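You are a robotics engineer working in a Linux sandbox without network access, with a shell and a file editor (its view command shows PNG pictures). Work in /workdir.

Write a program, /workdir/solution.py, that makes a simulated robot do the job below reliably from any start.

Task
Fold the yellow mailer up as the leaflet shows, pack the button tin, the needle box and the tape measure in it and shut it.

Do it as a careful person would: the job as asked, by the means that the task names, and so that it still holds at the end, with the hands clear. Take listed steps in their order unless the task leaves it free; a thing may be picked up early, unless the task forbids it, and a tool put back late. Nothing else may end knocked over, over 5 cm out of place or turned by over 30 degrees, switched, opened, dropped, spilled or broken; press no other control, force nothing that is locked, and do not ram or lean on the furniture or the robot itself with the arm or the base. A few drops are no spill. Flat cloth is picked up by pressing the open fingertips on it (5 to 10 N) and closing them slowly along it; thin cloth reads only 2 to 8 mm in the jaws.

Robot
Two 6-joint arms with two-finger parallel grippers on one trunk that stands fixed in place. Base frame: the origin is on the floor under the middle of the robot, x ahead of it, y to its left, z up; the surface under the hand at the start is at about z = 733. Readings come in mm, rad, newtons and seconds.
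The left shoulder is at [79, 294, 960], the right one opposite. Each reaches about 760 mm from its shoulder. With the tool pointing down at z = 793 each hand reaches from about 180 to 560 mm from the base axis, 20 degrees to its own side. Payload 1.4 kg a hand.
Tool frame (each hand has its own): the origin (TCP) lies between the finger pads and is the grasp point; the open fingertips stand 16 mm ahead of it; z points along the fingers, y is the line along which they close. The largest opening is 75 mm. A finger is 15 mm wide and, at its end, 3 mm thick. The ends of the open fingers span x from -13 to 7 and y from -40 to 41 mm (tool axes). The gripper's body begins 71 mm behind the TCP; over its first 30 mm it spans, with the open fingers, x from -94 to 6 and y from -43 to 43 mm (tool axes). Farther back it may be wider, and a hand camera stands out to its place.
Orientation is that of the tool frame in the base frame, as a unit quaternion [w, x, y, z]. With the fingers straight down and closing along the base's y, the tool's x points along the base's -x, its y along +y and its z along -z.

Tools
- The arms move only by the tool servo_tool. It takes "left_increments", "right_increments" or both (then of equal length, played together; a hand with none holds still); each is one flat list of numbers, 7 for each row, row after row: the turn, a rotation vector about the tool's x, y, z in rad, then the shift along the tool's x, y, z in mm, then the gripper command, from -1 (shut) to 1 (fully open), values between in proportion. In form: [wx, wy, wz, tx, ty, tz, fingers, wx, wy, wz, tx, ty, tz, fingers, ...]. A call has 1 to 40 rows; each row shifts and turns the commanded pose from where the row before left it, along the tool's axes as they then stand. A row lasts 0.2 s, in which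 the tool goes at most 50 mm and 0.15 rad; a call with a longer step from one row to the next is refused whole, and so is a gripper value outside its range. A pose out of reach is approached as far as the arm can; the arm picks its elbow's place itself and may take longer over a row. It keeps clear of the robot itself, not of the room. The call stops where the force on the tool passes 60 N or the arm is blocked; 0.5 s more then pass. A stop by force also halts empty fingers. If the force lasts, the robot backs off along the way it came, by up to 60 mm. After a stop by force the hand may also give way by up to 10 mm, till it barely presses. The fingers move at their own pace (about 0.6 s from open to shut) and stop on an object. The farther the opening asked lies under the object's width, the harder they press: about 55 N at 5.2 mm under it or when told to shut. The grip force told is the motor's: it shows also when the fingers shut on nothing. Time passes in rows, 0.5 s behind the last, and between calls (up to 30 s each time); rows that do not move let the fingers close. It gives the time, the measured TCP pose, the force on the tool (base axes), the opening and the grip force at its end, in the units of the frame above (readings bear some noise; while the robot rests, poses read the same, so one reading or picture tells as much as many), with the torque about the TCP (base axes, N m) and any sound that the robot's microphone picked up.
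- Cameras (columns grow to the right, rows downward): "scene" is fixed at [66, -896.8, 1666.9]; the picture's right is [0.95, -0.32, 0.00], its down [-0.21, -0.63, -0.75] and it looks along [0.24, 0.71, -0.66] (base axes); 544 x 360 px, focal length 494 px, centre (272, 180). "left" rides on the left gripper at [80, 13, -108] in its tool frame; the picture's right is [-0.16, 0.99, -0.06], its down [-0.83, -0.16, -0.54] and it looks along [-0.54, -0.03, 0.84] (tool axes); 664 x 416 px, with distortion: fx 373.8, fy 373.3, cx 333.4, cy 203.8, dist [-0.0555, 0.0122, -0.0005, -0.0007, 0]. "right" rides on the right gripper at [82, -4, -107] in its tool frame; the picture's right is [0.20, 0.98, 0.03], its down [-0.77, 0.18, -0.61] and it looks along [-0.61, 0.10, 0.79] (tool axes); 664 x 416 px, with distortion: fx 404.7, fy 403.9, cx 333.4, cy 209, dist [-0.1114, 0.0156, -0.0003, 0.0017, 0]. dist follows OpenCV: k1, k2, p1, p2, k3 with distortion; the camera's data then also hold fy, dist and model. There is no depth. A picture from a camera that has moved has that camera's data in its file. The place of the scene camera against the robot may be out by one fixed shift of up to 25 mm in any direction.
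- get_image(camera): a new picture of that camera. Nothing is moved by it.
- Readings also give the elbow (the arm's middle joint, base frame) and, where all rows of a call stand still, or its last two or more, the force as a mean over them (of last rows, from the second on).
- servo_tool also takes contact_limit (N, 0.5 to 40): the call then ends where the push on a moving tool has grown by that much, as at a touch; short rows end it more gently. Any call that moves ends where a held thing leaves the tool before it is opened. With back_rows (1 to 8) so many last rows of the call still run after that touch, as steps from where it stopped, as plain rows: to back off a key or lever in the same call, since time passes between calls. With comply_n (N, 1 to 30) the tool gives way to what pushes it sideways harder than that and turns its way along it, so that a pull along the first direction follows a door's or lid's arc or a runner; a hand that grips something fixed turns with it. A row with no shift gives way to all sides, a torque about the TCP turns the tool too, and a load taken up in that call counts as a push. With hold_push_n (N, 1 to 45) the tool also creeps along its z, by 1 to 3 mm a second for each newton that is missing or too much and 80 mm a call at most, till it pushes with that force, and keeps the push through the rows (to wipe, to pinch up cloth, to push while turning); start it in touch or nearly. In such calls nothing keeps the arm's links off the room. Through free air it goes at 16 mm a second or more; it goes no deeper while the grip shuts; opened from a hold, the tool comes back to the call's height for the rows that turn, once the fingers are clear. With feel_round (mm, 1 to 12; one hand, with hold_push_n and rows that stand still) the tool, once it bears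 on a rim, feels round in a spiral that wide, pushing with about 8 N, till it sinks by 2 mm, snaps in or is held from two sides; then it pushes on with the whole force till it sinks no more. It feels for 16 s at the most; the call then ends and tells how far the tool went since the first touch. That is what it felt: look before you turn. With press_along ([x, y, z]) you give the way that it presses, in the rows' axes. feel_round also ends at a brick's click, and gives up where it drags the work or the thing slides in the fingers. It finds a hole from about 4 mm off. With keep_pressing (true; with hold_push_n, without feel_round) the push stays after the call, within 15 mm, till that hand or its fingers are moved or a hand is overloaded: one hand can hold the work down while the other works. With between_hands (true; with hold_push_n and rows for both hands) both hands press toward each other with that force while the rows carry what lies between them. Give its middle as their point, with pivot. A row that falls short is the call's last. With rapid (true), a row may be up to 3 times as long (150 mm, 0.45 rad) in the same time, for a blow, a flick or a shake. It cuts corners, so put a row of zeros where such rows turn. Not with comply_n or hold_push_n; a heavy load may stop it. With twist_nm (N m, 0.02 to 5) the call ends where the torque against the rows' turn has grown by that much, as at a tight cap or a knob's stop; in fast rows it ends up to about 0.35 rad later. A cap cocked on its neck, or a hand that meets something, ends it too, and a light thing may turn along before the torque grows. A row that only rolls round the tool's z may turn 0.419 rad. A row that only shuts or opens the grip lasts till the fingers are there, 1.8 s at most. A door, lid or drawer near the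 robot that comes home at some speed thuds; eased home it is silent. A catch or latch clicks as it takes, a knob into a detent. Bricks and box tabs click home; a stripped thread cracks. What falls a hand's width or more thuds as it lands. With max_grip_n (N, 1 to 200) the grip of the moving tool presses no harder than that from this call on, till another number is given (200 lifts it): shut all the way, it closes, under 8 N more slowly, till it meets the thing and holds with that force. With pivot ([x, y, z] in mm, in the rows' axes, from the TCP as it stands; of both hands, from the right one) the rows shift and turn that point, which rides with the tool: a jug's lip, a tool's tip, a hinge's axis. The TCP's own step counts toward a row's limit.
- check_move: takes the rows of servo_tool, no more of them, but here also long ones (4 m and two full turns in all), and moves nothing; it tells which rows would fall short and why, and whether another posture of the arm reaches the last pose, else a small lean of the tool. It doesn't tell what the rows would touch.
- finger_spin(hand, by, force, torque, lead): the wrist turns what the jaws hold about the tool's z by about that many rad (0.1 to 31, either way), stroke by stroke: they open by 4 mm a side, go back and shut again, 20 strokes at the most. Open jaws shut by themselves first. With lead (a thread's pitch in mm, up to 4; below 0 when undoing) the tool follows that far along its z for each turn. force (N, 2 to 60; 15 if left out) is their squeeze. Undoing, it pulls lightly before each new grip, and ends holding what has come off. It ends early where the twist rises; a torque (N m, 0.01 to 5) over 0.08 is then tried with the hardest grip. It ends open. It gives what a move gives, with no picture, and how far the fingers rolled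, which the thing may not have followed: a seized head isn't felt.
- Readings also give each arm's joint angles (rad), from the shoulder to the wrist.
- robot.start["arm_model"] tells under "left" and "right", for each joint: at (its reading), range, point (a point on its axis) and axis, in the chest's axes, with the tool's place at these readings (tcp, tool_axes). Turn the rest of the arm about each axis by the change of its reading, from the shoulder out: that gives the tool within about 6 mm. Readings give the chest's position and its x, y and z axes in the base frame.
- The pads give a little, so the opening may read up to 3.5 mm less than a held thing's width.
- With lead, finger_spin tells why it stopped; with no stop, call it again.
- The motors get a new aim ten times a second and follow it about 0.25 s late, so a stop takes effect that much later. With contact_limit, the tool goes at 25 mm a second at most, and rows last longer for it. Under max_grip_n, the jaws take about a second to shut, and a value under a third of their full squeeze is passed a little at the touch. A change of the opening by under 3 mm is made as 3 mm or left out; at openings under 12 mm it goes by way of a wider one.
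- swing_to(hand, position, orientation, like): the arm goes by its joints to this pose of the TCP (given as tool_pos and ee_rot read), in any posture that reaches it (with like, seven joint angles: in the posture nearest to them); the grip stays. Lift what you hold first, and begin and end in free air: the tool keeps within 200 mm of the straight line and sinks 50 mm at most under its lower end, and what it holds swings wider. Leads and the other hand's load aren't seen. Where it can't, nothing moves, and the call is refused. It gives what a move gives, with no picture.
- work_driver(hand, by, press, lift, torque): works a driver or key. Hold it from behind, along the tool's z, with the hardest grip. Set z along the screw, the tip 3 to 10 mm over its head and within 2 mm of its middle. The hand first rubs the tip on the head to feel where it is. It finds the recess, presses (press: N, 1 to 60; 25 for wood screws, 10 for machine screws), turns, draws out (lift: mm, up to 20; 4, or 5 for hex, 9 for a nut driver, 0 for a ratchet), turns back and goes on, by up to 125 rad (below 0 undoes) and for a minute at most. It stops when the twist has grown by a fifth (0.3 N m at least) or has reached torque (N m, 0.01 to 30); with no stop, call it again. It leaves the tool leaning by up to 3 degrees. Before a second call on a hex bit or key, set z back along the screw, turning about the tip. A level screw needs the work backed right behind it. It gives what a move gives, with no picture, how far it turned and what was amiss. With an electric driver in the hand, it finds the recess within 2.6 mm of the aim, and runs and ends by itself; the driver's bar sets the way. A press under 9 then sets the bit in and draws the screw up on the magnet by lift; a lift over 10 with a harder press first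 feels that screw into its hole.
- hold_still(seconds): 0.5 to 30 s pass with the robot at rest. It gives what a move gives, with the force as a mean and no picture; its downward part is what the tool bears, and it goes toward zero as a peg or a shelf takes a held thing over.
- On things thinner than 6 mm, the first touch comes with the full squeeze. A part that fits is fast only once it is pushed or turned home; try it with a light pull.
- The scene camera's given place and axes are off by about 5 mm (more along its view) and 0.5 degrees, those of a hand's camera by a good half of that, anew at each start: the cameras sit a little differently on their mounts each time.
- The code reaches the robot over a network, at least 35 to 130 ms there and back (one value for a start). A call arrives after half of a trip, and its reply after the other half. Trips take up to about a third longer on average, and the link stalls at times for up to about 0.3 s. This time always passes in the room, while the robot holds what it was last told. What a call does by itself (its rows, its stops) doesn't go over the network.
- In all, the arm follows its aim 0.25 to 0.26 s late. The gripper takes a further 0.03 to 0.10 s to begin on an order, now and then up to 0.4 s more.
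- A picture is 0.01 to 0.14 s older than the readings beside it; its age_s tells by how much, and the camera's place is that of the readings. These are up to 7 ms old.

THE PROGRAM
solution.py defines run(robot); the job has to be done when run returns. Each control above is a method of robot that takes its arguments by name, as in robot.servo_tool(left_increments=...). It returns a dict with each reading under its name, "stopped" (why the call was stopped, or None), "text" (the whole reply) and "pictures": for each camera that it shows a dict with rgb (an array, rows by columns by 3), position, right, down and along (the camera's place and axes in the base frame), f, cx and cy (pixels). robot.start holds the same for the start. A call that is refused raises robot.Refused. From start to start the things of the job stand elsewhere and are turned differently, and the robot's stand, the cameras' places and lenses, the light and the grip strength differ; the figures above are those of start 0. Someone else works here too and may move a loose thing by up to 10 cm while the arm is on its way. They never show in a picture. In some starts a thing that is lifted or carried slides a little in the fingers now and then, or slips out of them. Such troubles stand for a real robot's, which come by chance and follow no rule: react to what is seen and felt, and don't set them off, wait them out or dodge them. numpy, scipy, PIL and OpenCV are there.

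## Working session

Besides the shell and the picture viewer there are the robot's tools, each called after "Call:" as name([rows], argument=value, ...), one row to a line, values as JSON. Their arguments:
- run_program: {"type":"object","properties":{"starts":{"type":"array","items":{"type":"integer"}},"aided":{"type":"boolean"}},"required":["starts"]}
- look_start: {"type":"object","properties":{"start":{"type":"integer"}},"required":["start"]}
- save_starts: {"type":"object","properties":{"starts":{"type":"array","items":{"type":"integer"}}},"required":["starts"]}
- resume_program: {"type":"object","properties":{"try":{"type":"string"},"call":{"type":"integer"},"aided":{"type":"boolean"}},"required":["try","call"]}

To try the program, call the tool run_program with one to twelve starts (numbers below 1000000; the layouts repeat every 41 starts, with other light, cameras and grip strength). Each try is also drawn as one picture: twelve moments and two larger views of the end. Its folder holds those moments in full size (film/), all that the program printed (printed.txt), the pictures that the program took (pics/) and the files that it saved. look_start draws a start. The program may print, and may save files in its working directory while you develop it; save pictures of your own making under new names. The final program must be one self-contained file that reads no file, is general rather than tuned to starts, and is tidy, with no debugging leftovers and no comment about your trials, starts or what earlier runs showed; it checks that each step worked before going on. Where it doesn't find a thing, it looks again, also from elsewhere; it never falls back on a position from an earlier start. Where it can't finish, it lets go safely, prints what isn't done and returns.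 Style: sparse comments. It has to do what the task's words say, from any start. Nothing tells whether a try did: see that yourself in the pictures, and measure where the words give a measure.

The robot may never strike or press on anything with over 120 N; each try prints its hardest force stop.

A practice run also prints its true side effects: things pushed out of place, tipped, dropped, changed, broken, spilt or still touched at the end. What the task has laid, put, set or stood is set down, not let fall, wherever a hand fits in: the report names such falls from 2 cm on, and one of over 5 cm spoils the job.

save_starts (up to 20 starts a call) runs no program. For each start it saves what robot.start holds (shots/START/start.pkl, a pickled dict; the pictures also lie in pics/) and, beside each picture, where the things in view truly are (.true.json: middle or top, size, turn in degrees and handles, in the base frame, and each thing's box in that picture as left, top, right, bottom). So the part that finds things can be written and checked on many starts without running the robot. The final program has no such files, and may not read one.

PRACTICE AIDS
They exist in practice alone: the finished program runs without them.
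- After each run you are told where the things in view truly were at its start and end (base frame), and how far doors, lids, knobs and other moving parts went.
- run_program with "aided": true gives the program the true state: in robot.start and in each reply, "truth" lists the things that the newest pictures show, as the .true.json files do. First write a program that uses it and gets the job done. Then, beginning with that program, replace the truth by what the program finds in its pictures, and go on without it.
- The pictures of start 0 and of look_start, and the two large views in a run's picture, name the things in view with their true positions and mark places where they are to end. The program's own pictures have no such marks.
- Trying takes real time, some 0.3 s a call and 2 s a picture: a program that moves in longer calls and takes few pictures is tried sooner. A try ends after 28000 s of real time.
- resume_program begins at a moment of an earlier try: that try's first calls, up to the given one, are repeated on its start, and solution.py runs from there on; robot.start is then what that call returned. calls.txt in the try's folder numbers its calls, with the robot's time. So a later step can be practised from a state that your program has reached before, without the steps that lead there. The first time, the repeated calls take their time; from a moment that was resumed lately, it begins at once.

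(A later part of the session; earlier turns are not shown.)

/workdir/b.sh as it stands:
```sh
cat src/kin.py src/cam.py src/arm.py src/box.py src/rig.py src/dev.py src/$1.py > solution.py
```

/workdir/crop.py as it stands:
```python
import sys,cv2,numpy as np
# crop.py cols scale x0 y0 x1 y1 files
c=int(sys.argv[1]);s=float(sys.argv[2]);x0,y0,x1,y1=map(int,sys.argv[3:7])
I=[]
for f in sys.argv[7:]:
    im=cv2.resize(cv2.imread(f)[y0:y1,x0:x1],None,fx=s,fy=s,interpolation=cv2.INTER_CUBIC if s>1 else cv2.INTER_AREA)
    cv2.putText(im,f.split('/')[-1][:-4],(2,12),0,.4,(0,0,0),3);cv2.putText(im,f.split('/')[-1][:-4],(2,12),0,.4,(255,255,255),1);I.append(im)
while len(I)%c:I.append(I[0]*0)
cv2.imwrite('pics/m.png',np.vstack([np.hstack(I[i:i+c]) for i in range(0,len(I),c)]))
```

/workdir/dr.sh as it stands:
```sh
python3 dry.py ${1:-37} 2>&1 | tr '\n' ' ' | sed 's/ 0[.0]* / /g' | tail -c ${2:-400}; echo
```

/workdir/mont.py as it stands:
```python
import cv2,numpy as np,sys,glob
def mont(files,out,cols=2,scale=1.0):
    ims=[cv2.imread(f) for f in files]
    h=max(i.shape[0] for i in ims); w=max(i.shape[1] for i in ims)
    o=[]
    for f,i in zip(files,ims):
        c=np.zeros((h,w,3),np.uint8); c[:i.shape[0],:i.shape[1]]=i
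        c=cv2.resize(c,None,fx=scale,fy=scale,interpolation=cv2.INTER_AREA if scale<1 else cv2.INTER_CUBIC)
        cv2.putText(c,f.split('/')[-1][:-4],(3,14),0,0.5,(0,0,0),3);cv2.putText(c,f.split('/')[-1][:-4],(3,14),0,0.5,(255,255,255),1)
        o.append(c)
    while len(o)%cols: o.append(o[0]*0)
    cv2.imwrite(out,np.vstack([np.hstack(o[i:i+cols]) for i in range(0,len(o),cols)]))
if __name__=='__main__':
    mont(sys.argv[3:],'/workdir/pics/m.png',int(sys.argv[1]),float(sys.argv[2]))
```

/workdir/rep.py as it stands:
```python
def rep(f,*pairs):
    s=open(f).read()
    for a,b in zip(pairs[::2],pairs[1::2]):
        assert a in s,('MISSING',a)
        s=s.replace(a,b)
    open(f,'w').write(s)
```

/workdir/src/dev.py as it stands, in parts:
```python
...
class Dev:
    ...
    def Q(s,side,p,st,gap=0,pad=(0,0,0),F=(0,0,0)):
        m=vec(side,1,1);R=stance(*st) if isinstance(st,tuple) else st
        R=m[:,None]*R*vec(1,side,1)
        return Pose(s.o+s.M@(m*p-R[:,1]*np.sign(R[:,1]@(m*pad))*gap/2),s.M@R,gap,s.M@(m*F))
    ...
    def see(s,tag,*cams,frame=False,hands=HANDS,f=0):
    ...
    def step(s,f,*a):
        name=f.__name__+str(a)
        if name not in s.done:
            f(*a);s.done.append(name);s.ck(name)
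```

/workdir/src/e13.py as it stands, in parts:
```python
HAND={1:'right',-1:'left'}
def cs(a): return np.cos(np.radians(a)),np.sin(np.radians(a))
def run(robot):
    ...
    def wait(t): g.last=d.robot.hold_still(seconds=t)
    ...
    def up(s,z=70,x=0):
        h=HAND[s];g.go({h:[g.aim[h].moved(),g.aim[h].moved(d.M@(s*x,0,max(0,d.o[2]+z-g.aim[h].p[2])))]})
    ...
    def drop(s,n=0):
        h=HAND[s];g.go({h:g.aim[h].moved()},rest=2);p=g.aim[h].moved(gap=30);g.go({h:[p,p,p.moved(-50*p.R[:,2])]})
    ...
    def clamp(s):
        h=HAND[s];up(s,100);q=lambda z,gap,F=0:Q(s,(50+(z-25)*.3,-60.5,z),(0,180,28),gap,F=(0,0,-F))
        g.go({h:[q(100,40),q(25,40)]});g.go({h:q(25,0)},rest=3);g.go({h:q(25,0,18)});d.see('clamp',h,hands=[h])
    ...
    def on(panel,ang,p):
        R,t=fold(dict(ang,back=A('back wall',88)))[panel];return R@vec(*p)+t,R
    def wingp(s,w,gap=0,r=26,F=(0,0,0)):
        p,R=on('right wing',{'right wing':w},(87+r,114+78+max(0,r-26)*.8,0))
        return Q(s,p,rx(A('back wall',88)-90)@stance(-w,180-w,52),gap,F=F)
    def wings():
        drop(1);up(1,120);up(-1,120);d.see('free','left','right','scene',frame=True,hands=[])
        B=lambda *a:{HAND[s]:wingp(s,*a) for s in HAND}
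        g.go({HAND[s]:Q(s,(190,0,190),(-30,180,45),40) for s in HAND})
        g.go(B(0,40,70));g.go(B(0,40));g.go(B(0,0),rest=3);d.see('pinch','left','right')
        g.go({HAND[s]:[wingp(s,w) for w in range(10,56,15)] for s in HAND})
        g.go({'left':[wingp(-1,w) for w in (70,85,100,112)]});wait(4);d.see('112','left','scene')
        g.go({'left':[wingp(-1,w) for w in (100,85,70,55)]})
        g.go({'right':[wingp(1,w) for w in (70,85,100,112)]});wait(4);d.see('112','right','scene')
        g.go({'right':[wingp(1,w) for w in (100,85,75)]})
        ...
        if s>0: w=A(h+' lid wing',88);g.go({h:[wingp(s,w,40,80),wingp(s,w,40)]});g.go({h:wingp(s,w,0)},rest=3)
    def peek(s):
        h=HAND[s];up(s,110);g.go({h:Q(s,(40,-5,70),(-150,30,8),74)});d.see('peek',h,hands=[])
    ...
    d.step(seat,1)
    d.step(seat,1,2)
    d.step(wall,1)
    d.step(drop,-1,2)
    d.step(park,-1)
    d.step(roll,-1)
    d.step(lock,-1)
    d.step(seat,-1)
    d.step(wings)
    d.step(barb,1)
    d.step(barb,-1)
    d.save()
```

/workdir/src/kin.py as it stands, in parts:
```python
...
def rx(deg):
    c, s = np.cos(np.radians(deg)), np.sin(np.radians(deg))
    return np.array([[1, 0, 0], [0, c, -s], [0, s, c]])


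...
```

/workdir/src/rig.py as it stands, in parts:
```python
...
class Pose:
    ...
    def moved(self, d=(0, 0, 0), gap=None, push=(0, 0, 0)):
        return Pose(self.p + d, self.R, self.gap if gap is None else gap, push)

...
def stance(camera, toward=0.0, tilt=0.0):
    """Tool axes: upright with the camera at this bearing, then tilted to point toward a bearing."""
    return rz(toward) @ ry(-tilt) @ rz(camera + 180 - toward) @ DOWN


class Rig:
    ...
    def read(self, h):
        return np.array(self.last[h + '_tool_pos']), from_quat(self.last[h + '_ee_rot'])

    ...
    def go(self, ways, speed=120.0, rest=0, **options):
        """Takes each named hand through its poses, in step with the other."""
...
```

View /workdir/pics/m.png

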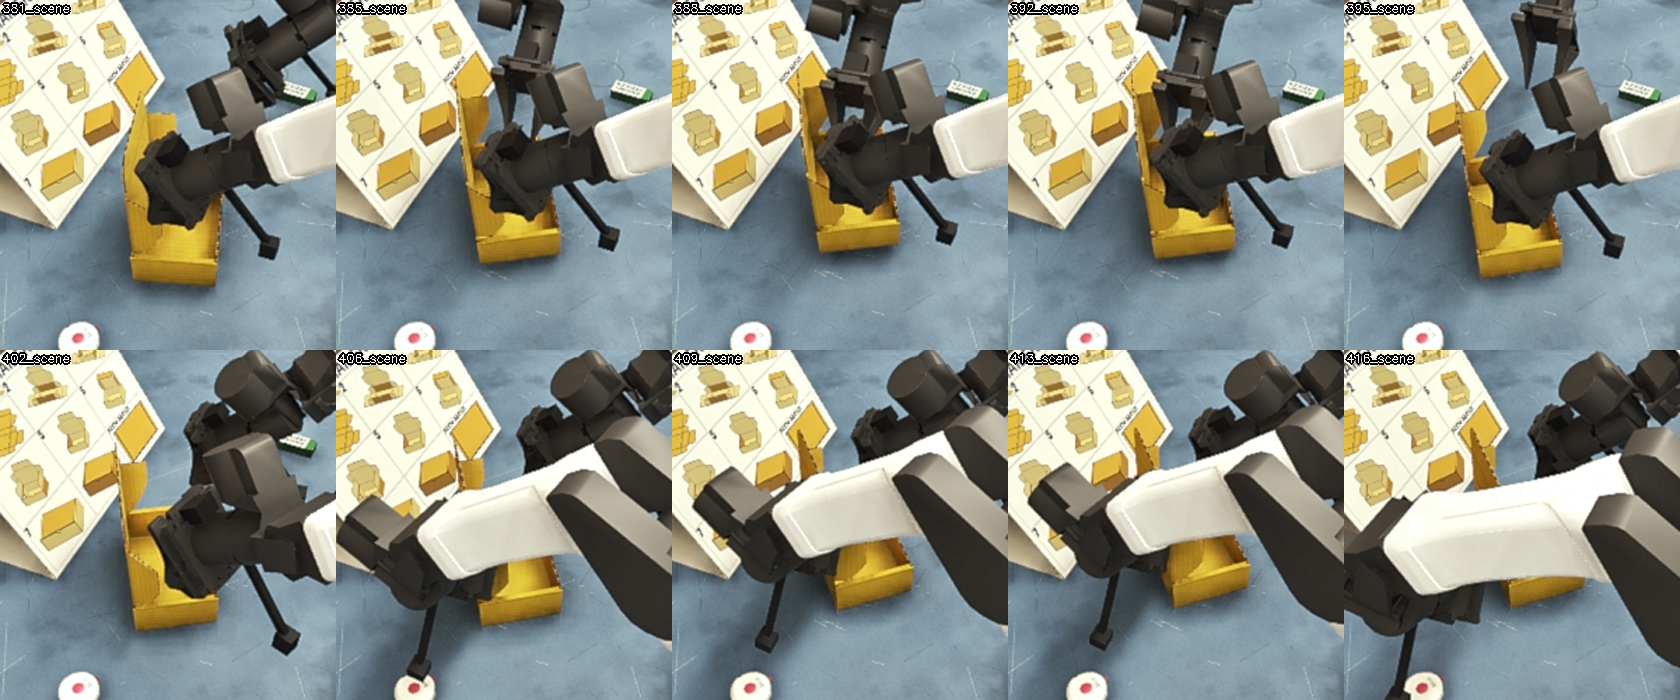

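```bash
cd /workdir && python3 - <<'E'
s=open('src/e13.py').read()
a=s.index("    def wings():");b=s.index("    def peek(s):")
s=s[:a]+"""    def tuckp(s,th=0,t=0,gap=0,out=0,F=(0,0,0),tilt=50):
        p,R=on('tuck',{'lid':th,'tuck':t},(58+out*.77,228.7+19+out*.64,0))
        return Q(s,p,rx(A('back wall',88)-90+th+t)@stance(0,180,tilt),gap,F=F)
    def aside(s): g.go({HAND[s]:Q(s,(200,20,200),(-20,180,45),40)})
    def free():
        drop(1);up(1,190);up(-1,190);aside(1);aside(-1);d.see('free','left','right','scene',frame=True,hands=[])
    def wing(s):
        h,o=HAND[s],HAND[-s]
        g.go({o:[tuckp(-s,gap=40,out=60),tuckp(-s,gap=40)],h:[wingp(s,0,40,70),wingp(s,0,40)]});g.go({o:tuckp(-s),h:wingp(s,0)},rest=3)
        g.go({o:tuckp(-s,F=(0,0,-7))});d.see('pinch','left','right')
        g.go({h:[wingp(s,w) for w in range(10,116,15)]});wait(3);d.see('115',h,'scene')
        g.go({h:[wingp(s,w) for w in (100,85,70)]});g.go({h:[wingp(s,70,30),wingp(s,68,30,75)]});d.see('rel',h,'scene')
        def q(x,gap,F=0,z=66):
            p,R=on('lid',{},(x,114+z,-6));return Q(s,p,rx(A('back wall',88)-90)@stance(0,180,55),gap,(0,1,0),(-F,0,0))
        g.go({h:[q(150,40,0,110),q(118,39)]})
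        H=lambda F:tuckp(-s,F=(-F,0,-7))
        g.go({h:[q(104,38,1),q(92,37,4)],o:[H(1),H(4)]},40);d.see('90',h,'scene')
        g.go({h:q(62,35,6),o:H(6)},40);d.see('in',h,'scene')
        g.go({h:q(52,26,4),o:H(4)},40);wait(5);d.see('sq',h,'scene')
        g.go({h:[q(70,45,1),q(120,50),q(150,40,0,110)],o:H(0)},70);d.see('rel',h,'scene')
        drop(-s);aside(1);aside(-1);d.see('free','left','right','scene',frame=True,hands=[])
    def tuck(s):
        h=HAND[s];clamp(-s)
        g.go({h:[tuckp(s,gap=40,out=60),tuckp(s,gap=40)]});g.go({h:tuckp(s)},rest=3)
        g.go({h:[tuckp(s,-t/6,t,F=(0,min(t/10,3),0)) for t in np.linspace(10,94,7)]},60);d.see('94',h,'scene')
        g.go({h:[tuckp(s,-8,75,F=(0,1.5,0)),tuckp(s,0,50)]});drop(s);aside(s);drop(-s);d.see('rel',h,'scene',frame=True,hands=[])
"""+s[b:]
s=s.replace("""    d.step(wings)
    d.step(barb,1)
    d.step(barb,-1)
""","""    d.step(free)
    d.step(wing,1)
    d.step(wing,-1)
    d.step(tuck,1)
""")
open('src/e13.py','w').write(s)
E
sh b.sh e13 && sh dr.sh 37 100
```

```text
5.0 0 <lock(-1,)> ; 0 0 0 0 <seat(-1,)> ; <free()> ; <wing(1,)> ; <wing(-1,)> ; <tuck(1,)> ; end ;  
```

Call:
resume_program(try="051_start37", call=304, aided=true)

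```text
start 37: the program ran to its end; ended at 556 s after 99 calls; force stops 0; side effects: none; picture: runs/054_start37/film.png
truly, at the start (base frame, mm): yellow mailer middle [350.0, -85.0, 741.0], turned -92.0 degrees; button tin middle [355.0, 258.0, 751.0], turned 73.0 degrees; yellow mailer inside top [354.0, -86.0, 742.0], turned -92.0 degrees; needle box middle [380.0, -393.0, 750.0], turned -5.0 degrees; tape measure middle [513.0, 229.0, 748.0], turned -30.0 degrees; yellow mailer left front ear middle [268.0, 38.0, 741.0], turned to -0.0 degrees (shut 90.0, open 0.0); yellow mailer left wall top middle [355.0, 71.0, 741.0], turned to 0.0 degrees (shut 90.0, open 0.0); yellow mailer left outer wall middle [354.0, 41.0, 741.0], turned to -0.0 degrees (shut 90.0, open 0.0); yellow mailer left inner wall middle [356.0, 102.0, 741.0], turned to 0.0 degrees (shut 90.0, open 0.0); yellow mailer right front ear middle [261.0, -203.0, 741.0], turned to -0.0 degrees (shut 90.0, open 0.0); yellow mailer right outer wall middle [346.0, -211.0, 741.0], turned to -0.0 degrees (shut 90.0, open 0.0); yellow mailer front wall middle [264.0, -83.0, 741.0], turned to 0.0 degrees (shut 90.0, open 0.0); yellow mailer right wall top middle [345.0, -242.0, 741.0], turned to 0.0 degrees (shut 90.0, open 0.0); yellow mailer right inner wall middle [344.0, -272.0, 741.0], turned to 0.0 degrees (shut 90.0, open 0.0); yellow mailer left back ear middle [439.0, 33.0, 741.0], turned to 0.0 degrees (shut 90.0, open 0.0); yellow mailer right back ear middle [431.0, -209.0, 741.0], turned to 0.0 degrees (shut 90.0, open 0.0)
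truly, at the end (base frame, mm): yellow mailer middle [423.0, 7.0, 741.0], turned -84.0 degrees; button tin middle [355.0, 258.0, 751.0], turned 73.0 degrees; needle box middle [380.0, -393.0, 750.0], turned -5.0 degrees; tape measure middle [513.0, 229.0, 748.0], turned -30.0 degrees; yellow mailer left front ear middle [382.0, 98.0, 767.0], turned to 89.5 degrees (shut 90.0, open 0.0); yellow mailer left wall top middle [414.0, 102.0, 796.0], turned to 93.5 degrees (shut 90.0, open 0.0); yellow mailer left inner wall middle [415.0, 98.0, 768.0], turned to 85.7 degrees (shut 90.0, open 0.0); yellow mailer left outer wall middle [414.0, 105.0, 769.0], turned to 89.5 degrees (shut 90.0, open 0.0); yellow mailer front wall middle [365.0, 1.0, 768.0], turned to 90.4 degrees (shut 90.0, open 0.0); yellow mailer left lid wing middle [456.0, 104.0, 855.0], turned to 71.0 degrees (shut 90.0, open 0.0); yellow mailer lid middle [484.0, 13.0, 853.0], turned to -0.9 degrees (shut 90.0, open 0.0); yellow mailer right lid wing middle [475.0, -82.0, 855.0], turned to 71.2 degrees (shut 90.0, open 0.0); yellow mailer back wall middle [483.0, 13.0, 768.0], turned to 89.3 degrees (shut 90.0, open 0.0); yellow mailer tuck flap middle [469.0, 11.0, 928.0], turned to 45.8 degrees (shut 90.0, open 0.0); yellow mailer right wall top middle [433.0, -88.0, 796.0], turned to 91.7 degrees (shut 90.0, open 0.0); yellow mailer right inner wall middle [432.0, -84.0, 769.0], turned to 87.6 degrees (shut 90.0, open 0.0)
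truly, parts that move: yellow mailer left front ear turns from 90 (shut) to 0 (open) degrees: -0 at the start, -0 to 89.5 on the way, 89.5 at the end; yellow mailer left wall top turns from 90 (shut) to 0 (open) degrees: 0 at the start, 0 to 93.6 on the way, 93.5 at the end; yellow mailer left outer wall turns from 90 (shut) to 0 (open) degrees: -0 at the start, -0 to 89.5 on the way, 89.5 at the end; yellow mailer left inner wall turns from 90 (shut) to 0 (open) degrees: 0 at the start, 0 to 85.7 on the way, 85.7 at the end; yellow mailer right front ear turns from 90 (shut) to 0 (open) degrees: -0 at the start, -0 to 89.5 on the way, 89.5 at the end; yellow mailer right outer wall turns from 90 (shut) to 0 (open) degrees: -0 at the start, -0 to 89.7 on the way, 89.5 at the end; yellow mailer front wall turns from 90 (shut) to 0 (open) degrees: 0 at the start, 0 to 90.4 on the way, 90.4 at the end; yellow mailer right wall top turns from 90 (shut) to 0 (open) degrees: 0 at the start, 0 to 93.1 on the way, 91.7 at the end
free | Ltop=94 Rtop=92 | box (0,0,2) -86 0 |
CK free() 314
pinch |  | box (0,-1,2) -86 0 | l e(-2,-1,-5) F(-1,1,5) g2 r e(0,-2,0) F(0,-1,0) g2
115 | RlidW=115 | box (0,-1,2) -86 1 | l e(-2,1,-5) F(1,1,8) g2 r e(-2,-1,0) F(1,-1,0) g2
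rel | RlidW=65 | box (1,-1,3) -85 1 | l e(-2,0,-5) F(0,1,9) g2 r e(-1,-4,-2) F(-2,4,0) g30
90 | RlidW=103 | box (1,-1,2) -86 0 | l e(-2,0,-4) F(-3,1,7) g2 r e(-10,-5,2) F(2,1,0) g36
in | RlidW=137 | box (4,-2,2) -86 0 | l e(2,-3,-4) F(-3,1,5) g2 r e(-17,-9,5) F(2,-3,-2) g33
sq | RlidW=151 | box (6,-3,2) -86 0 | l e(4,-4,-4) F(-2,1,5) g2 r e(-13,-9,6) F(2,-3,-1) g26
rel | RlidW=71 | box (9,-5,3) -86 1 | l e(4,-4,-4) F(1,-1,7) g2 r e(-1,-1,2) F(0,-2,0) g40
free |  | box (4,-3,2) -86 0 |
CK wing(1,) 349
pinch |  | box (0,-2,2) -86 0 | l e(-2,-1,-3) F(-2,-1,0) g2 r e(0,-2,-3) F(1,5,8) g2
115 | LlidW=114 tuck=2 | box (0,-2,3) -86 1 | l e(1,-3,-1) F(-1,-2,0) g2 r e(0,1,-3) F(0,0,6) g2
rel | LlidW=65 | box (0,-2,3) -86 1 | l e(-2,0,-1) F(2,3,-1) g30 r e(0,0,-3) F(0,0,9) g2
90 | LlidW=100 | box (0,-2,2) -86 0 | l e(7,1,6) F(-2,-3,0) g37 r e(1,-2,-3) F(3,-3,6) g2
in | LlidW=138 | box (-6,-2,2) -85 0 | l e(16,-7,9) F(-1,-2,-1) g34 r e(-6,-2,-2) F(2,-1,4) g2
sq | LlidW=152 | box (-8,-1,2) -86 0 | l e(13,-5,9) F(0,-1,0) g27 r e(-8,-2,-2) F(2,1,6) g2
rel | LlidW=71 | box (-15,-4,4) -85 1 | l e(0,2,3) F(0,1,0) g39 r e(-12,-4,-2) F(-1,-1,7) g2
free |  | box (-6,-6,2) -85 0 |
CK wing(-1,) 384
clamp |  | box (0,-3,2) -85 0 | l e(-1,-1,-2) F(1,-1,20) g2
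94 | b=86 lid=-10 tuck=92 | box (0,-3,2) -84 0 | l e(-2,-2,-2) F(2,0,16) g2 r e(2,-2,-2) F(0,-2,3) g2
rel | b=89 lid=-1 tuck=46 | box (0,-3,2) -84 0 |
CK tuck(1,) 403
```

```bash
cd /workdir && d=$(ls -dt runs/* | head -1); python3 crop.py 6 1.1 130 40 370 290 $(ls $d/pics/*scene.png | tail -18)
```

```text
(no output)
```

View /workdir/pics/m.png

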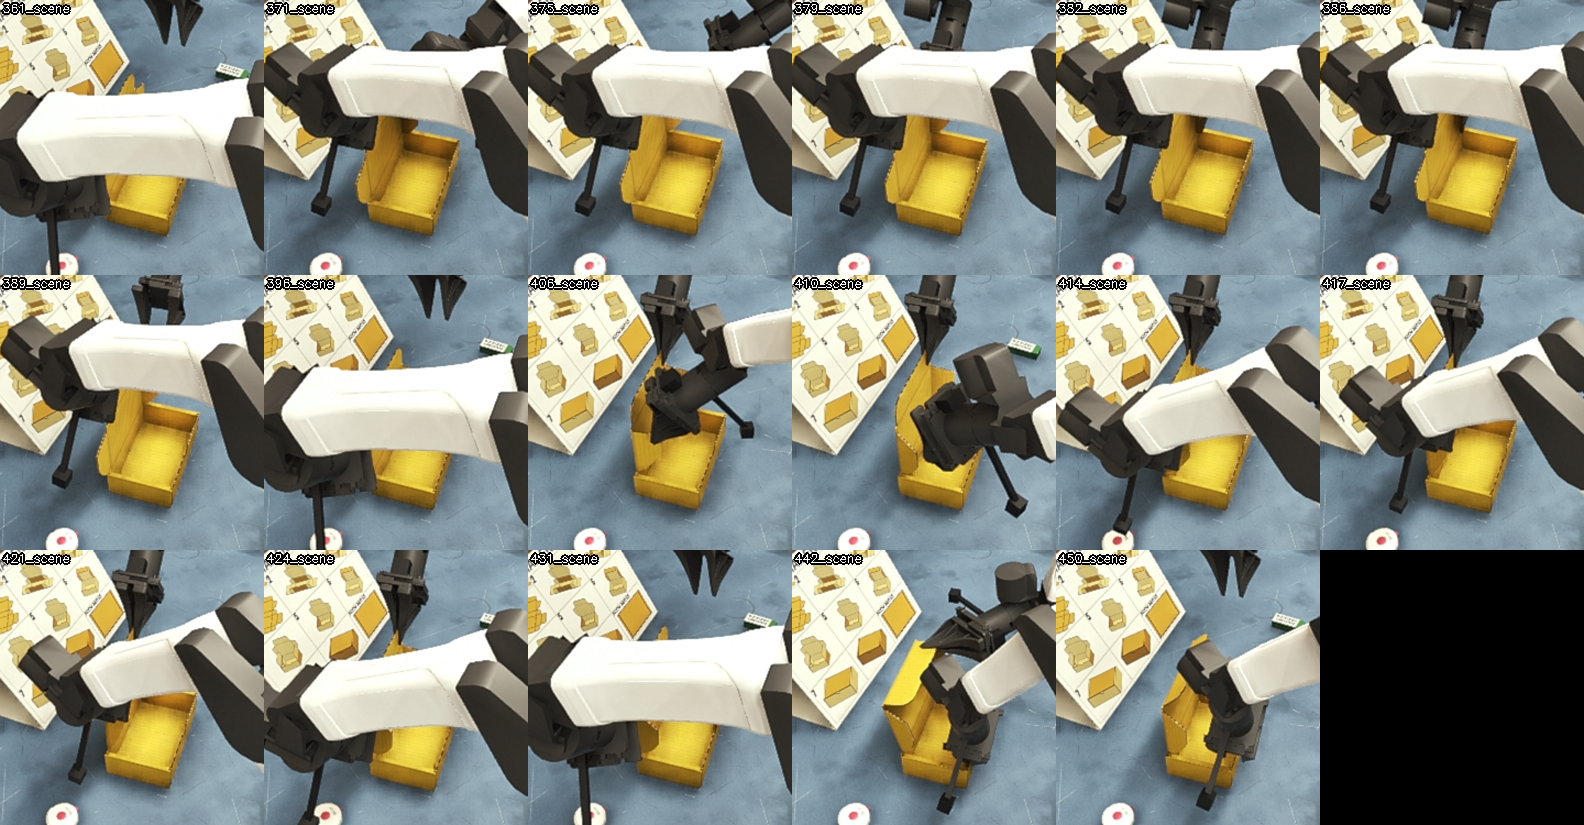

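```bash
cd /workdir && python3 - <<'E'
from rep import rep
rep('src/e13.py',"""        g.go({h:[q(104,38,1),q(92,37,4)],o:[H(1),H(4)]},40);d.see('90',h,'scene')
        g.go({h:q(62,35,6),o:H(6)},40);d.see('in',h,'scene')
        g.go({h:q(52,26,4),o:H(4)},40);wait(5);d.see('sq',h,'scene')
        g.go({h:[q(70,45,1),q(120,50),q(150,40,0,110)],o:H(0)},70);d.see('rel',h,'scene')
""","""        g.go({h:[q(104,38,1),q(92,37,3)],o:[H(1),H(3)]},40)
        g.go({h:q(55,35,3),o:H(3)},40);d.see('in',h,'scene')
        g.go({h:q(45,26,1),o:H(1)},40);wait(5);d.see('sq',h,'scene')
        g.go({h:[q(48,48),q(55,70),q(120,70),q(150,70,0,110)],o:H(0)},70);d.see('rel',h,'scene')
""","    def peek(s):","""    def shut(s):
        h,o=HAND[s],HAND[-s];up(-s,100,110)
        top=lambda z,F=0,x=0:Q(-s,(96+x,-25,z),(-90,180,35),0,F=(0,0,-F))
        g.go({o:[top(80,x=15),top(64),top(59),top(59,6)]})
        def q(th,t,Fn=0,Ft=0,off=0,r=33):
            p,R=on('tuck',{'lid':th,'tuck':t},(-15,228.7+r,-4-off));return Q(s,p,rx(np.interp(th+t,(50,170),(10,58)))@stance(0,180,40),0,F=Fn*R[:,2]+Ft*R[:,1])
        t0=A('tuck flap',46)
        g.go({h:[q(0,t0,off=20).moved(W(s,60,0,30)),q(0,t0,off=15)]})
        g.go({h:[q(th,t0+th/4,min(th/15,1.5)) for th in (0,15,30,45)]},70);d.see('45',h,'scene',o)
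        stop=lambda x,y,z,F=0:Q(-s,(x,y,z),(0,186,47),0,F=(0,-F,0))
        g.go({o:[top(59),top(80,x=25),stop(130,85,70),stop(30,75,42),stop(20,66,42)]});d.see('stop',h,'scene',o)
        for th,t,Fn,Ft in((54,70,4,-.5),(59,85,6,0),(63,96,7,.8),(66,104,7.3,1.5),(69,104,7.3,1.5),(72,102,7,1.5)):
            g.go({h:q(th,t,Fn,Ft),o:stop(20,66,42,-Fn*cs(th+t)[0])},40);d.see((th,t),h,'scene',o)
        g.go({h:[q(72,98,3,1.5),q(72,98,off=25)],o:stop(20,66,42)},40);d.see('rel',h,'scene',o)
    def peek(s):""","    d.step(tuck,1)\n","    d.step(tuck,1)\n    d.step(shut,1)\n")
E
sh b.sh e13 && sh dr.sh 37 150
```

```text
0 0     0.2 0 0     0.2 0 0     0.2 35.0 0 <lock(-1,)> ; 0 0 0 0 <seat(-1,)> ; <free()> ; <wing(1,)> ; <wing(-1,)> ; <tuck(1,)> ; <shut(1,)> ; end ;  
```

Call:
resume_program(try="054_start37", call=314, aided=true)

```text
start 37: the program ran to its end; ended at 586 s after 125 calls; force stops 0; side effects: none; picture: runs/055_start37/film.png
truly, at the start (base frame, mm): yellow mailer middle [350.0, -85.0, 741.0], turned -92.0 degrees; button tin middle [355.0, 258.0, 751.0], turned 73.0 degrees; yellow mailer inside top [354.0, -86.0, 742.0], turned -92.0 degrees; needle box middle [380.0, -393.0, 750.0], turned -5.0 degrees; tape measure middle [513.0, 229.0, 748.0], turned -30.0 degrees; yellow mailer left front ear middle [268.0, 38.0, 741.0], turned to -0.0 degrees (shut 90.0, open 0.0); yellow mailer left wall top middle [355.0, 71.0, 741.0], turned to 0.0 degrees (shut 90.0, open 0.0); yellow mailer left outer wall middle [354.0, 41.0, 741.0], turned to -0.0 degrees (shut 90.0, open 0.0); yellow mailer left inner wall middle [356.0, 102.0, 741.0], turned to 0.0 degrees (shut 90.0, open 0.0); yellow mailer right front ear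 middle [261.0, -203.0, 741.0], turned to -0.0 degrees (shut 90.0, open 0.0); yellow mailer right outer wall middle [346.0, -211.0, 741.0], turned to -0.0 degrees (shut 90.0, open 0.0); yellow mailer front wall middle [264.0, -83.0, 741.0], turned to 0.0 degrees (shut 90.0, open 0.0); yellow mailer right wall top middle [345.0, -242.0, 741.0], turned to 0.0 degrees (shut 90.0, open 0.0); yellow mailer right inner wall middle [344.0, -272.0, 741.0], turned to 0.0 degrees (shut 90.0, open 0.0); yellow mailer left back ear middle [439.0, 33.0, 741.0], turned to 0.0 degrees (shut 90.0, open 0.0); yellow mailer right back ear middle [431.0, -209.0, 741.0], turned to 0.0 degrees (shut 90.0, open 0.0)
truly, at the end (base frame, mm): yellow mailer middle [393.0, -16.0, 741.0], turned -71.0 degrees; button tin middle [355.0, 258.0, 751.0], turned 73.0 degrees; needle box middle [380.0, -393.0, 750.0], turned -5.0 degrees; tape measure middle [513.0, 229.0, 748.0], turned -30.0 degrees; yellow mailer front wall middle [337.0, -35.0, 768.0], turned to 90.1 degrees (shut 90.0, open 0.0); yellow mailer back wall middle [448.0, 3.0, 768.0], turned to 91.0 degrees (shut 90.0, open 0.0); yellow mailer left wall top middle [362.0, 74.0, 796.0], turned to 93.5 degrees (shut 90.0, open 0.0); yellow mailer left inner wall middle [364.0, 71.0, 768.0], turned to 85.7 degrees (shut 90.0, open 0.0); yellow mailer left lid wing middle [376.0, 71.0, 837.0], turned to 88.1 degrees (shut 90.0, open 0.0); yellow mailer left outer wall middle [361.0, 78.0, 769.0], turned to 89.5 degrees (shut 90.0, open 0.0); yellow mailer lid middle [421.0, -6.0, 846.0], turned to 28.2 degrees (shut 90.0, open 0.0); yellow mailer tuck flap middle [373.0, -23.0, 901.0], turned to 49.3 degrees (shut 90.0, open 0.0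); yellow mailer left back ear middle [393.0, 85.0, 767.0], turned to 89.5 degrees (shut 90.0, open 0.0); yellow mailer right outer wall middle [425.0, -109.0, 769.0], turned to 89.5 degrees (shut 90.0, open 0.0); leaflet middle [738.0, -145.0, 872.0], turned -90.0 degrees
truly, parts that move: yellow mailer left front ear turns from 90 (shut) to 0 (open) degrees: -0 at the start, -0 to 89.5 on the way, 89.5 at the end; yellow mailer left wall top turns from 90 (shut) to 0 (open) degrees: 0 at the start, 0 to 93.6 on the way, 93.5 at the end; yellow mailer left outer wall turns from 90 (shut) to 0 (open) degrees: -0 at the start, -0 to 89.5 on the way, 89.5 at the end; yellow mailer left inner wall turns from 90 (shut) to 0 (open) degrees: 0 at the start, 0 to 85.7 on the way, 85.7 at the end; yellow mailer right front ear turns from 90 (shut) to 0 (open) degrees: -0 at the start, -0 to 89.5 on the way, 89.5 at the end; yellow mailer right outer wall turns from 90 (shut) to 0 (open) degrees: -0 at the start, -0 to 89.7 on the way, 89.5 at the end; yellow mailer front wall turns from 90 (shut) to 0 (open) degrees: 0 at the start, 0 to 90.1 on the way, 90.1 at the end; yellow mailer right wall top turns from 90 (shut) to 0 (open) degrees: 0 at the start, 0 to 93.1 on the way, 91.7 at the end
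pinch |  | box (0,-1,2) -86 0 | l e(-1,0,-2) F(-2,-1,7) g2 r e(0,-2,-1) F(0,-2,-1) g2
115 | RlidW=114 | box (0,-1,2) -86 0 | l e(-1,0,-2) F(0,1,7) g2 r e(-2,-1,0) F(1,-1,-1) g2
rel | RlidW=65 | box (0,-1,2) -86 1 | l e(-1,0,-2) F(-1,0,8) g2 r e(0,-3,-2) F(-1,0,-1) g30
in | RlidW=138 | box (1,-1,2) -86 0 | l e(-1,0,-2) F(-2,1,5) g2 r e(-7,-5,2) F(2,5,1) g33
sq | RlidW=152 | box (2,-2,2) -85 0 | l e(0,-1,-2) F(-1,0,6) g2 r e(-2,-4,0) F(1,-2,-1) g26
rel | RlidW=89 | box (1,-2,2) -85 0 | l e(-2,-1,-2) F(1,-2,6) g2 r e(0,1,2) F(1,4,0) g70
free |  | box (1,-2,2) -86 0 |
CK wing(1,) 347
pinch |  | box (0,-1,2) -86 0 | l e(-1,-1,-3) F(0,-1,0) g2 r e(2,-1,-4) F(0,5,8) g2
115 | LlidW=115 tuck=1 | box (0,-2,3) -86 1 | l e(1,-2,-1) F(-1,-1,-1) g2 r e(1,1,-4) F(-1,1,6) g2
rel | LlidW=65 lid=1 tuck=0 | box (0,-2,3) -86 1 | l e(-2,0,1) F(2,2,-1) g30 r e(1,0,-4) F(1,1,9) g2
in | LlidW=138 lid=-0 | box (0,-2,2) -86 0 | l e(5,-4,3) F(-2,-5,1) g37 r e(1,-2,-4) F(2,0,6) g2
sq | LlidW=154 | box (-1,-1,2) -86 0 | l e(1,-1,2) F(-2,-3,1) g26 r e(0,-1,-4) F(1,0,6) g2
rel | LlidW=88 | box (-1,-2,2) -86 0 | l e(-1,2,1) F(1,1,-1) g70 r e(1,-1,-4) F(0,1,7) g2
free |  | box (-1,-1,2) -86 0 |
CK wing(-1,) 380
clamp |  | box (0,-3,2) -85 0 | l e(-3,-1,-2) F(0,1,19) g2
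94 | b=86 lid=-9 tuck=91 | box (0,-3,2) -85 0 | l e(-3,-1,-2) F(-1,-2,17) g2 r e(1,-3,-2) F(2,-2,4) g2
rel | b=89 lid=-1 tuck=45 | box (0,-3,2) -85 0 |
CK tuck(1,) 399
45 | b=91 lid=27 tuck=81 | box (-1,-14,2) -84 0 | l e(-15,-8,-20) F(1,1,1) g0 r e(-7,4,14) F(-1,2,4) g0
stop |  | box (-1,-13,2) -84 0 | l e(-3,-1,-3) F(-1,-1,0) g0 r e(-7,4,13) F(-1,1,3) g0
(54, 70) | lid=51 | box (5,0,2) -83 0 | l e(-2,-5,1) F(0,5,-1) g0 r e(3,1,-2) F(1,-3,4) g0
(59, 85) | lid=60 tuck=92 | box (8,0,2) -80 0 | l e(-3,-7,0) F(-1,2,0) g0 r e(9,-2,-8) F(1,-3,4) g0
(63, 96) | lid=28 tuck=49 | box (15,-29,2) -73 0 | l e(-1,-40,-6) F(0,0,0) g0 r e(16,9,-4) F(2,0,4) g0
(66, 104) |  | box (18,-37,2) -71 0 | l e(-2,-50,-8) F(0,1,0) g0 r e(19,13,0) F(0,-1,3) g0
(69, 104) |  | box (18,-38,2) -71 0 | l e(-2,-50,-8) F(0,0,0) g0 r e(17,16,3) F(2,-1,1) g0
(72, 102) |  | box (18,-38,2) -71 0 | l e(-3,-51,-8) F(-1,-1,1) g0 r e(16,17,4) F(0,0,2) g0
rel |  | box (18,-38,2) -71 0 | l e(-1,-5,-3) F(0,0,0) g0 r e(2,-2,0) F(0,1,-1) g0
CK shut(1,) 439
```

```bash
cd /workdir && d=runs/055_start37; python3 mont.py 3 0.85 $(ls $d/pics/*.png | tail -27 | head -15)
```

```text
(no output)
```

View /workdir/pics/m.png

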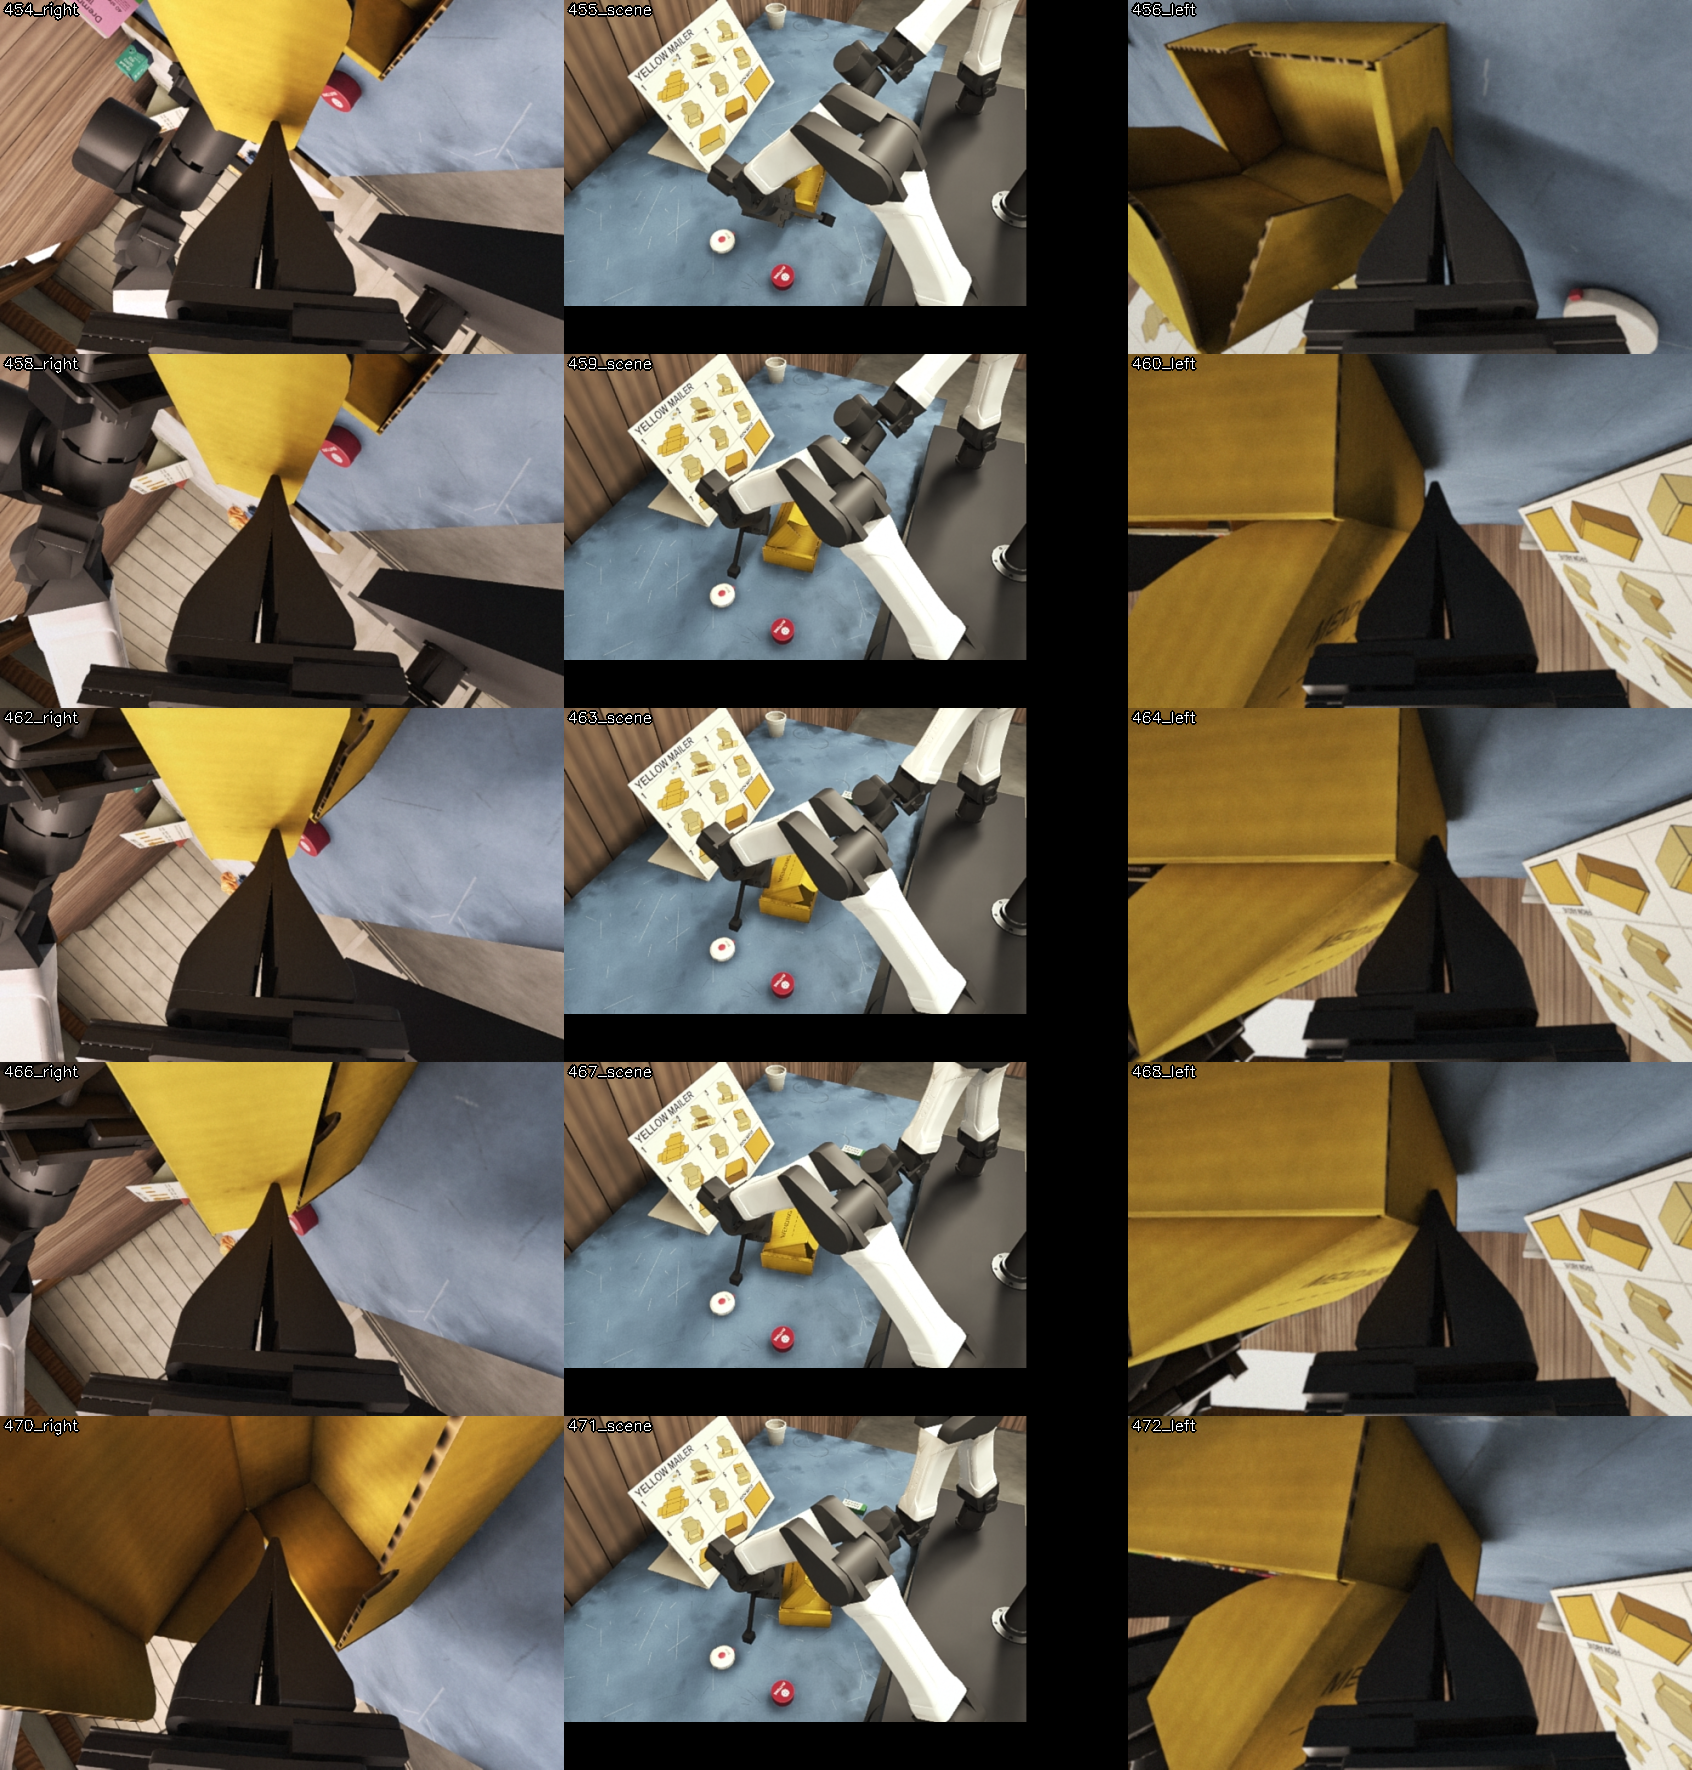

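```bash
cd /workdir && python3 - <<'E'
s=open('src/e13.py').read()
a=s.index("    def shut(s):");b=s.index("    def peek(s):")
s=s[:a]+"""    def cl(s,th,t,F=(0,0,0),off=0,r=30,x=0):
        p,R=on('tuck',{'lid':th,'tuck':t},(x,228.7+r,-1.5));c=on('tuck',{'lid':th},(x,228.7,0))[0]
        S=rx(max(th-16,0))@stance(0,180,np.interp(th,(0,50),(35,10)))
        return Q(s,p-off*S[:,2],S,abs((p-c)@S[:,1])+2.5+np.interp(th,(5,25),(6,0)),(0,-1,-1),F)
    stop=lambda s,x,y,z,F=0:Q(s,(x,y,z),(0,190,47),0,F=(0,-F,0))
    def lower(s):
        h,o=HAND[s],HAND[-s];up(-s,100,110);g.go({o:stop(-s,170,85,90)})
        t0=A('tuck flap',46)
        g.go({h:[cl(s,0,t0,off=70),cl(s,0,t0,off=20)]})
        for th,t,F in((3,55,1),(12,75,3),(22,85,4),(32,85,4),(42,85,4)):
            g.go({h:cl(s,th,t,(0,0,-F))},50);d.see((th,t),h,'scene',o,hands=[h])
        g.go({o:[stop(-s,130,85,70),stop(-s,0,85,42)]});d.see('stop',h,'scene',o)
    def shut(s):
        h,o=HAND[s],HAND[-s]
        g.go({o:stop(-s,-5,64,42)})
        for th,t,Fy,Fz in((52,90,1.5,4),(60,98,3,4),(64,105,4,4),(68,105,4.5,4),(72,103,4.5,4),(75,100,4,4)):
            g.go({h:cl(s,th,t,(0,Fy,-Fz)),o:stop(-s,-5,64,42,max(Fy-1,0))},40);d.see((th,t),h,'scene',o)
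"""+s[b:]
s=s.replace("    d.step(shut,1)","    d.step(lower,1)\n    d.step(shut,1)")
open('src/e13.py','w').write(s)
E
sh b.sh e13 && sh dr.sh 37 100
```

```text
 <wing(1,)> ; <wing(-1,)> ; <tuck(1,)> ; (3, 55) {'rroom': 0.01}; <lower(1,)> ; <shut(1,)> ; end ;  
```

Call:
resume_program(try="055_start37", call=399, aided=true)

```text
start 37: the program crashed; ended at 560 s after 2 calls; force stops 0; side effects: none; picture: runs/056_start37/film.png
truly, at the start (base frame, mm): yellow mailer middle [350.0, -85.0, 741.0], turned -92.0 degrees; button tin middle [355.0, 258.0, 751.0], turned 73.0 degrees; yellow mailer inside top [354.0, -86.0, 742.0], turned -92.0 degrees; needle box middle [380.0, -393.0, 750.0], turned -5.0 degrees; tape measure middle [513.0, 229.0, 748.0], turned -30.0 degrees; yellow mailer left front ear middle [268.0, 38.0, 741.0], turned to -0.0 degrees (shut 90.0, open 0.0); yellow mailer left wall top middle [355.0, 71.0, 741.0], turned to 0.0 degrees (shut 90.0, open 0.0); yellow mailer left outer wall middle [354.0, 41.0, 741.0], turned to -0.0 degrees (shut 90.0, open 0.0); yellow mailer left inner wall middle [356.0, 102.0, 741.0], turned to 0.0 degrees (shut 90.0, open 0.0); yellow mailer right front ear middle [261.0, -203.0, 741.0], turned to -0.0 degrees (shut 90.0, open 0.0); yellow mailer right outer wall middle [346.0, -211.0, 741.0], turned to -0.0 degrees (shut 90.0, open 0.0); yellow mailer front wall middle [264.0, -83.0, 741.0], turned to 0.0 degrees (shut 90.0, open 0.0); yellow mailer right wall top middle [345.0, -242.0, 741.0], turned to 0.0 degrees (shut 90.0, open 0.0); yellow mailer right inner wall middle [344.0, -272.0, 741.0], turned to 0.0 degrees (shut 90.0, open 0.0); yellow mailer left back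 ear middle [439.0, 33.0, 741.0], turned to 0.0 degrees (shut 90.0, open 0.0); yellow mailer right back ear middle [431.0, -209.0, 741.0], turned to 0.0 degrees (shut 90.0, open 0.0)
truly, at the end (base frame, mm): yellow mailer middle [429.0, 5.0, 741.0], turned -85.0 degrees; button tin middle [355.0, 258.0, 751.0], turned 73.0 degrees; yellow mailer inside top [433.0, 5.0, 742.0], turned -85.0 degrees; needle box middle [380.0, -393.0, 750.0], turned -5.0 degrees; tape measure middle [513.0, 229.0, 748.0], turned -30.0 degrees; yellow mailer left lid wing middle [463.0, 96.0, 855.0], turned to 88.1 degrees (shut 90.0, open 0.0); yellow mailer left wall top middle [421.0, 100.0, 796.0], turned to 93.5 degrees (shut 90.0, open 0.0); yellow mailer left outer wall middle [421.0, 103.0, 769.0], turned to 89.5 degrees (shut 90.0, open 0.0); yellow mailer left inner wall middle [422.0, 96.0, 768.0], turned to 85.7 degrees (shut 90.0, open 0.0); yellow mailer right lid wing middle [477.0, -79.0, 855.0], turned to 88.6 degrees (shut 90.0, open 0.0); yellow mailer left front ear middle [389.0, 97.0, 767.0], turned to 89.5 degrees (shut 90.0, open 0.0); yellow mailer lid middle [490.0, 10.0, 853.0], turned to -1.0 degrees (shut 90.0, open 0.0); yellow mailer right wall top middle [437.0, -90.0, 796.0], turned to 91.7 degrees (shut 90.0, open 0.0); yellow mailer back wall middle [488.0, 10.0, 768.0], turned to 89.3 degrees (shut 90.0, open 0.0); yellow mailer tuck flap middle [476.0, 9.0, 928.0], turned to 44.9 degrees (shut 90.0, open 0.0); yellow mailer right outer wall middle [437.0, -93.0, 769.0], turned to 89.5 degrees (shut 90.0, open 0.0)
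truly, parts that move: yellow mailer left front ear turns from 90 (shut) to 0 (open) degrees: -0 at the start, -0 to 89.5 on the way, 89.5 at the end; yellow mailer left wall top turns from 90 (shut) to 0 (open) degrees: 0 at the start, 0 to 93.6 on the way, 93.5 at the end; yellow mailer left outer wall turns from 90 (shut) to 0 (open) degrees: -0 at the start, -0 to 89.5 on the way, 89.5 at the end; yellow mailer left inner wall turns from 90 (shut) to 0 (open) degrees: 0 at the start, 0 to 85.7 on the way, 85.7 at the end; yellow mailer right front ear turns from 90 (shut) to 0 (open) degrees: -0 at the start, -0 to 89.5 on the way, 89.5 at the end; yellow mailer right outer wall turns from 90 (shut) to 0 (open) degrees: -0 at the start, -0 to 89.5 on the way, 89.5 at the end; yellow mailer front wall turns from 90 (shut) to 0 (open) degrees: 0 at the start, 0 to 90.1 on the way, 90.1 at the end; yellow mailer right wall top turns from 90 (shut) to 0 (open) degrees: 0 at the start, 0 to 91.7 on the way, 91.7 at the end
Traceback (most recent call last):
  File "solution.py", line 583, in run
    d.step(lower,1)
    ~~~~~~^^^^^^^^^
  File "solution.py", line 384, in step
    f(*a);s.done.append(name);s.ck(name)
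    ~^^^^
  File "solution.py", line 538, in lower
    g.go({h:[cl(s,0,t0,off=70),cl(s,0,t0,off=20)]})
    ~~~~^^^^^^^^^^^^^^^^^^^^^^^^^^^^^^^^^^^^^^^^^^^
  File "solution.py", line 301, in go
    self.play({h: p[1:] + p[-1:] * rest for h, p in paths.items()}, **options)
    ~~~~~~~~~^^^^^^^^^^^^^^^^^^^^^^^^^^^^^^^^^^^^^^^^^^^^^^^^^^^^^^^^^^^^^^^^^
  File "solution.py", line 278, in play
    rows = {h + '_increments': [float(x) for pose in path[k:k + 40] for x in self.row(h, pose)]
                                                                             ~~~~~~~~^^^^^^^^^
  File "solution.py", line 264, in row
    raise Trouble('the %s hand cannot reach %s' % (h, pose.p.round()))
<run_path>.Trouble: the right hand cannot reach [488. -30. 990.]
```

```bash
cd /workdir && python3 - <<'E'
from rep import rep
rep('src/e13.py',"(0,50),(35,10)","(0,55),(50,15)","[cl(s,0,t0,off=70),","[cl(s,0,t0,off=50).moved(W(s,90,0,0)),cl(s,0,t0,off=45),")
E
sh b.sh e13 && sh dr.sh 37 100
```

```text
 <seat(-1,)> ; <free()> ; <wing(1,)> ; <wing(-1,)> ; <tuck(1,)> ; <lower(1,)> ; <shut(1,)> ; end ;  
```

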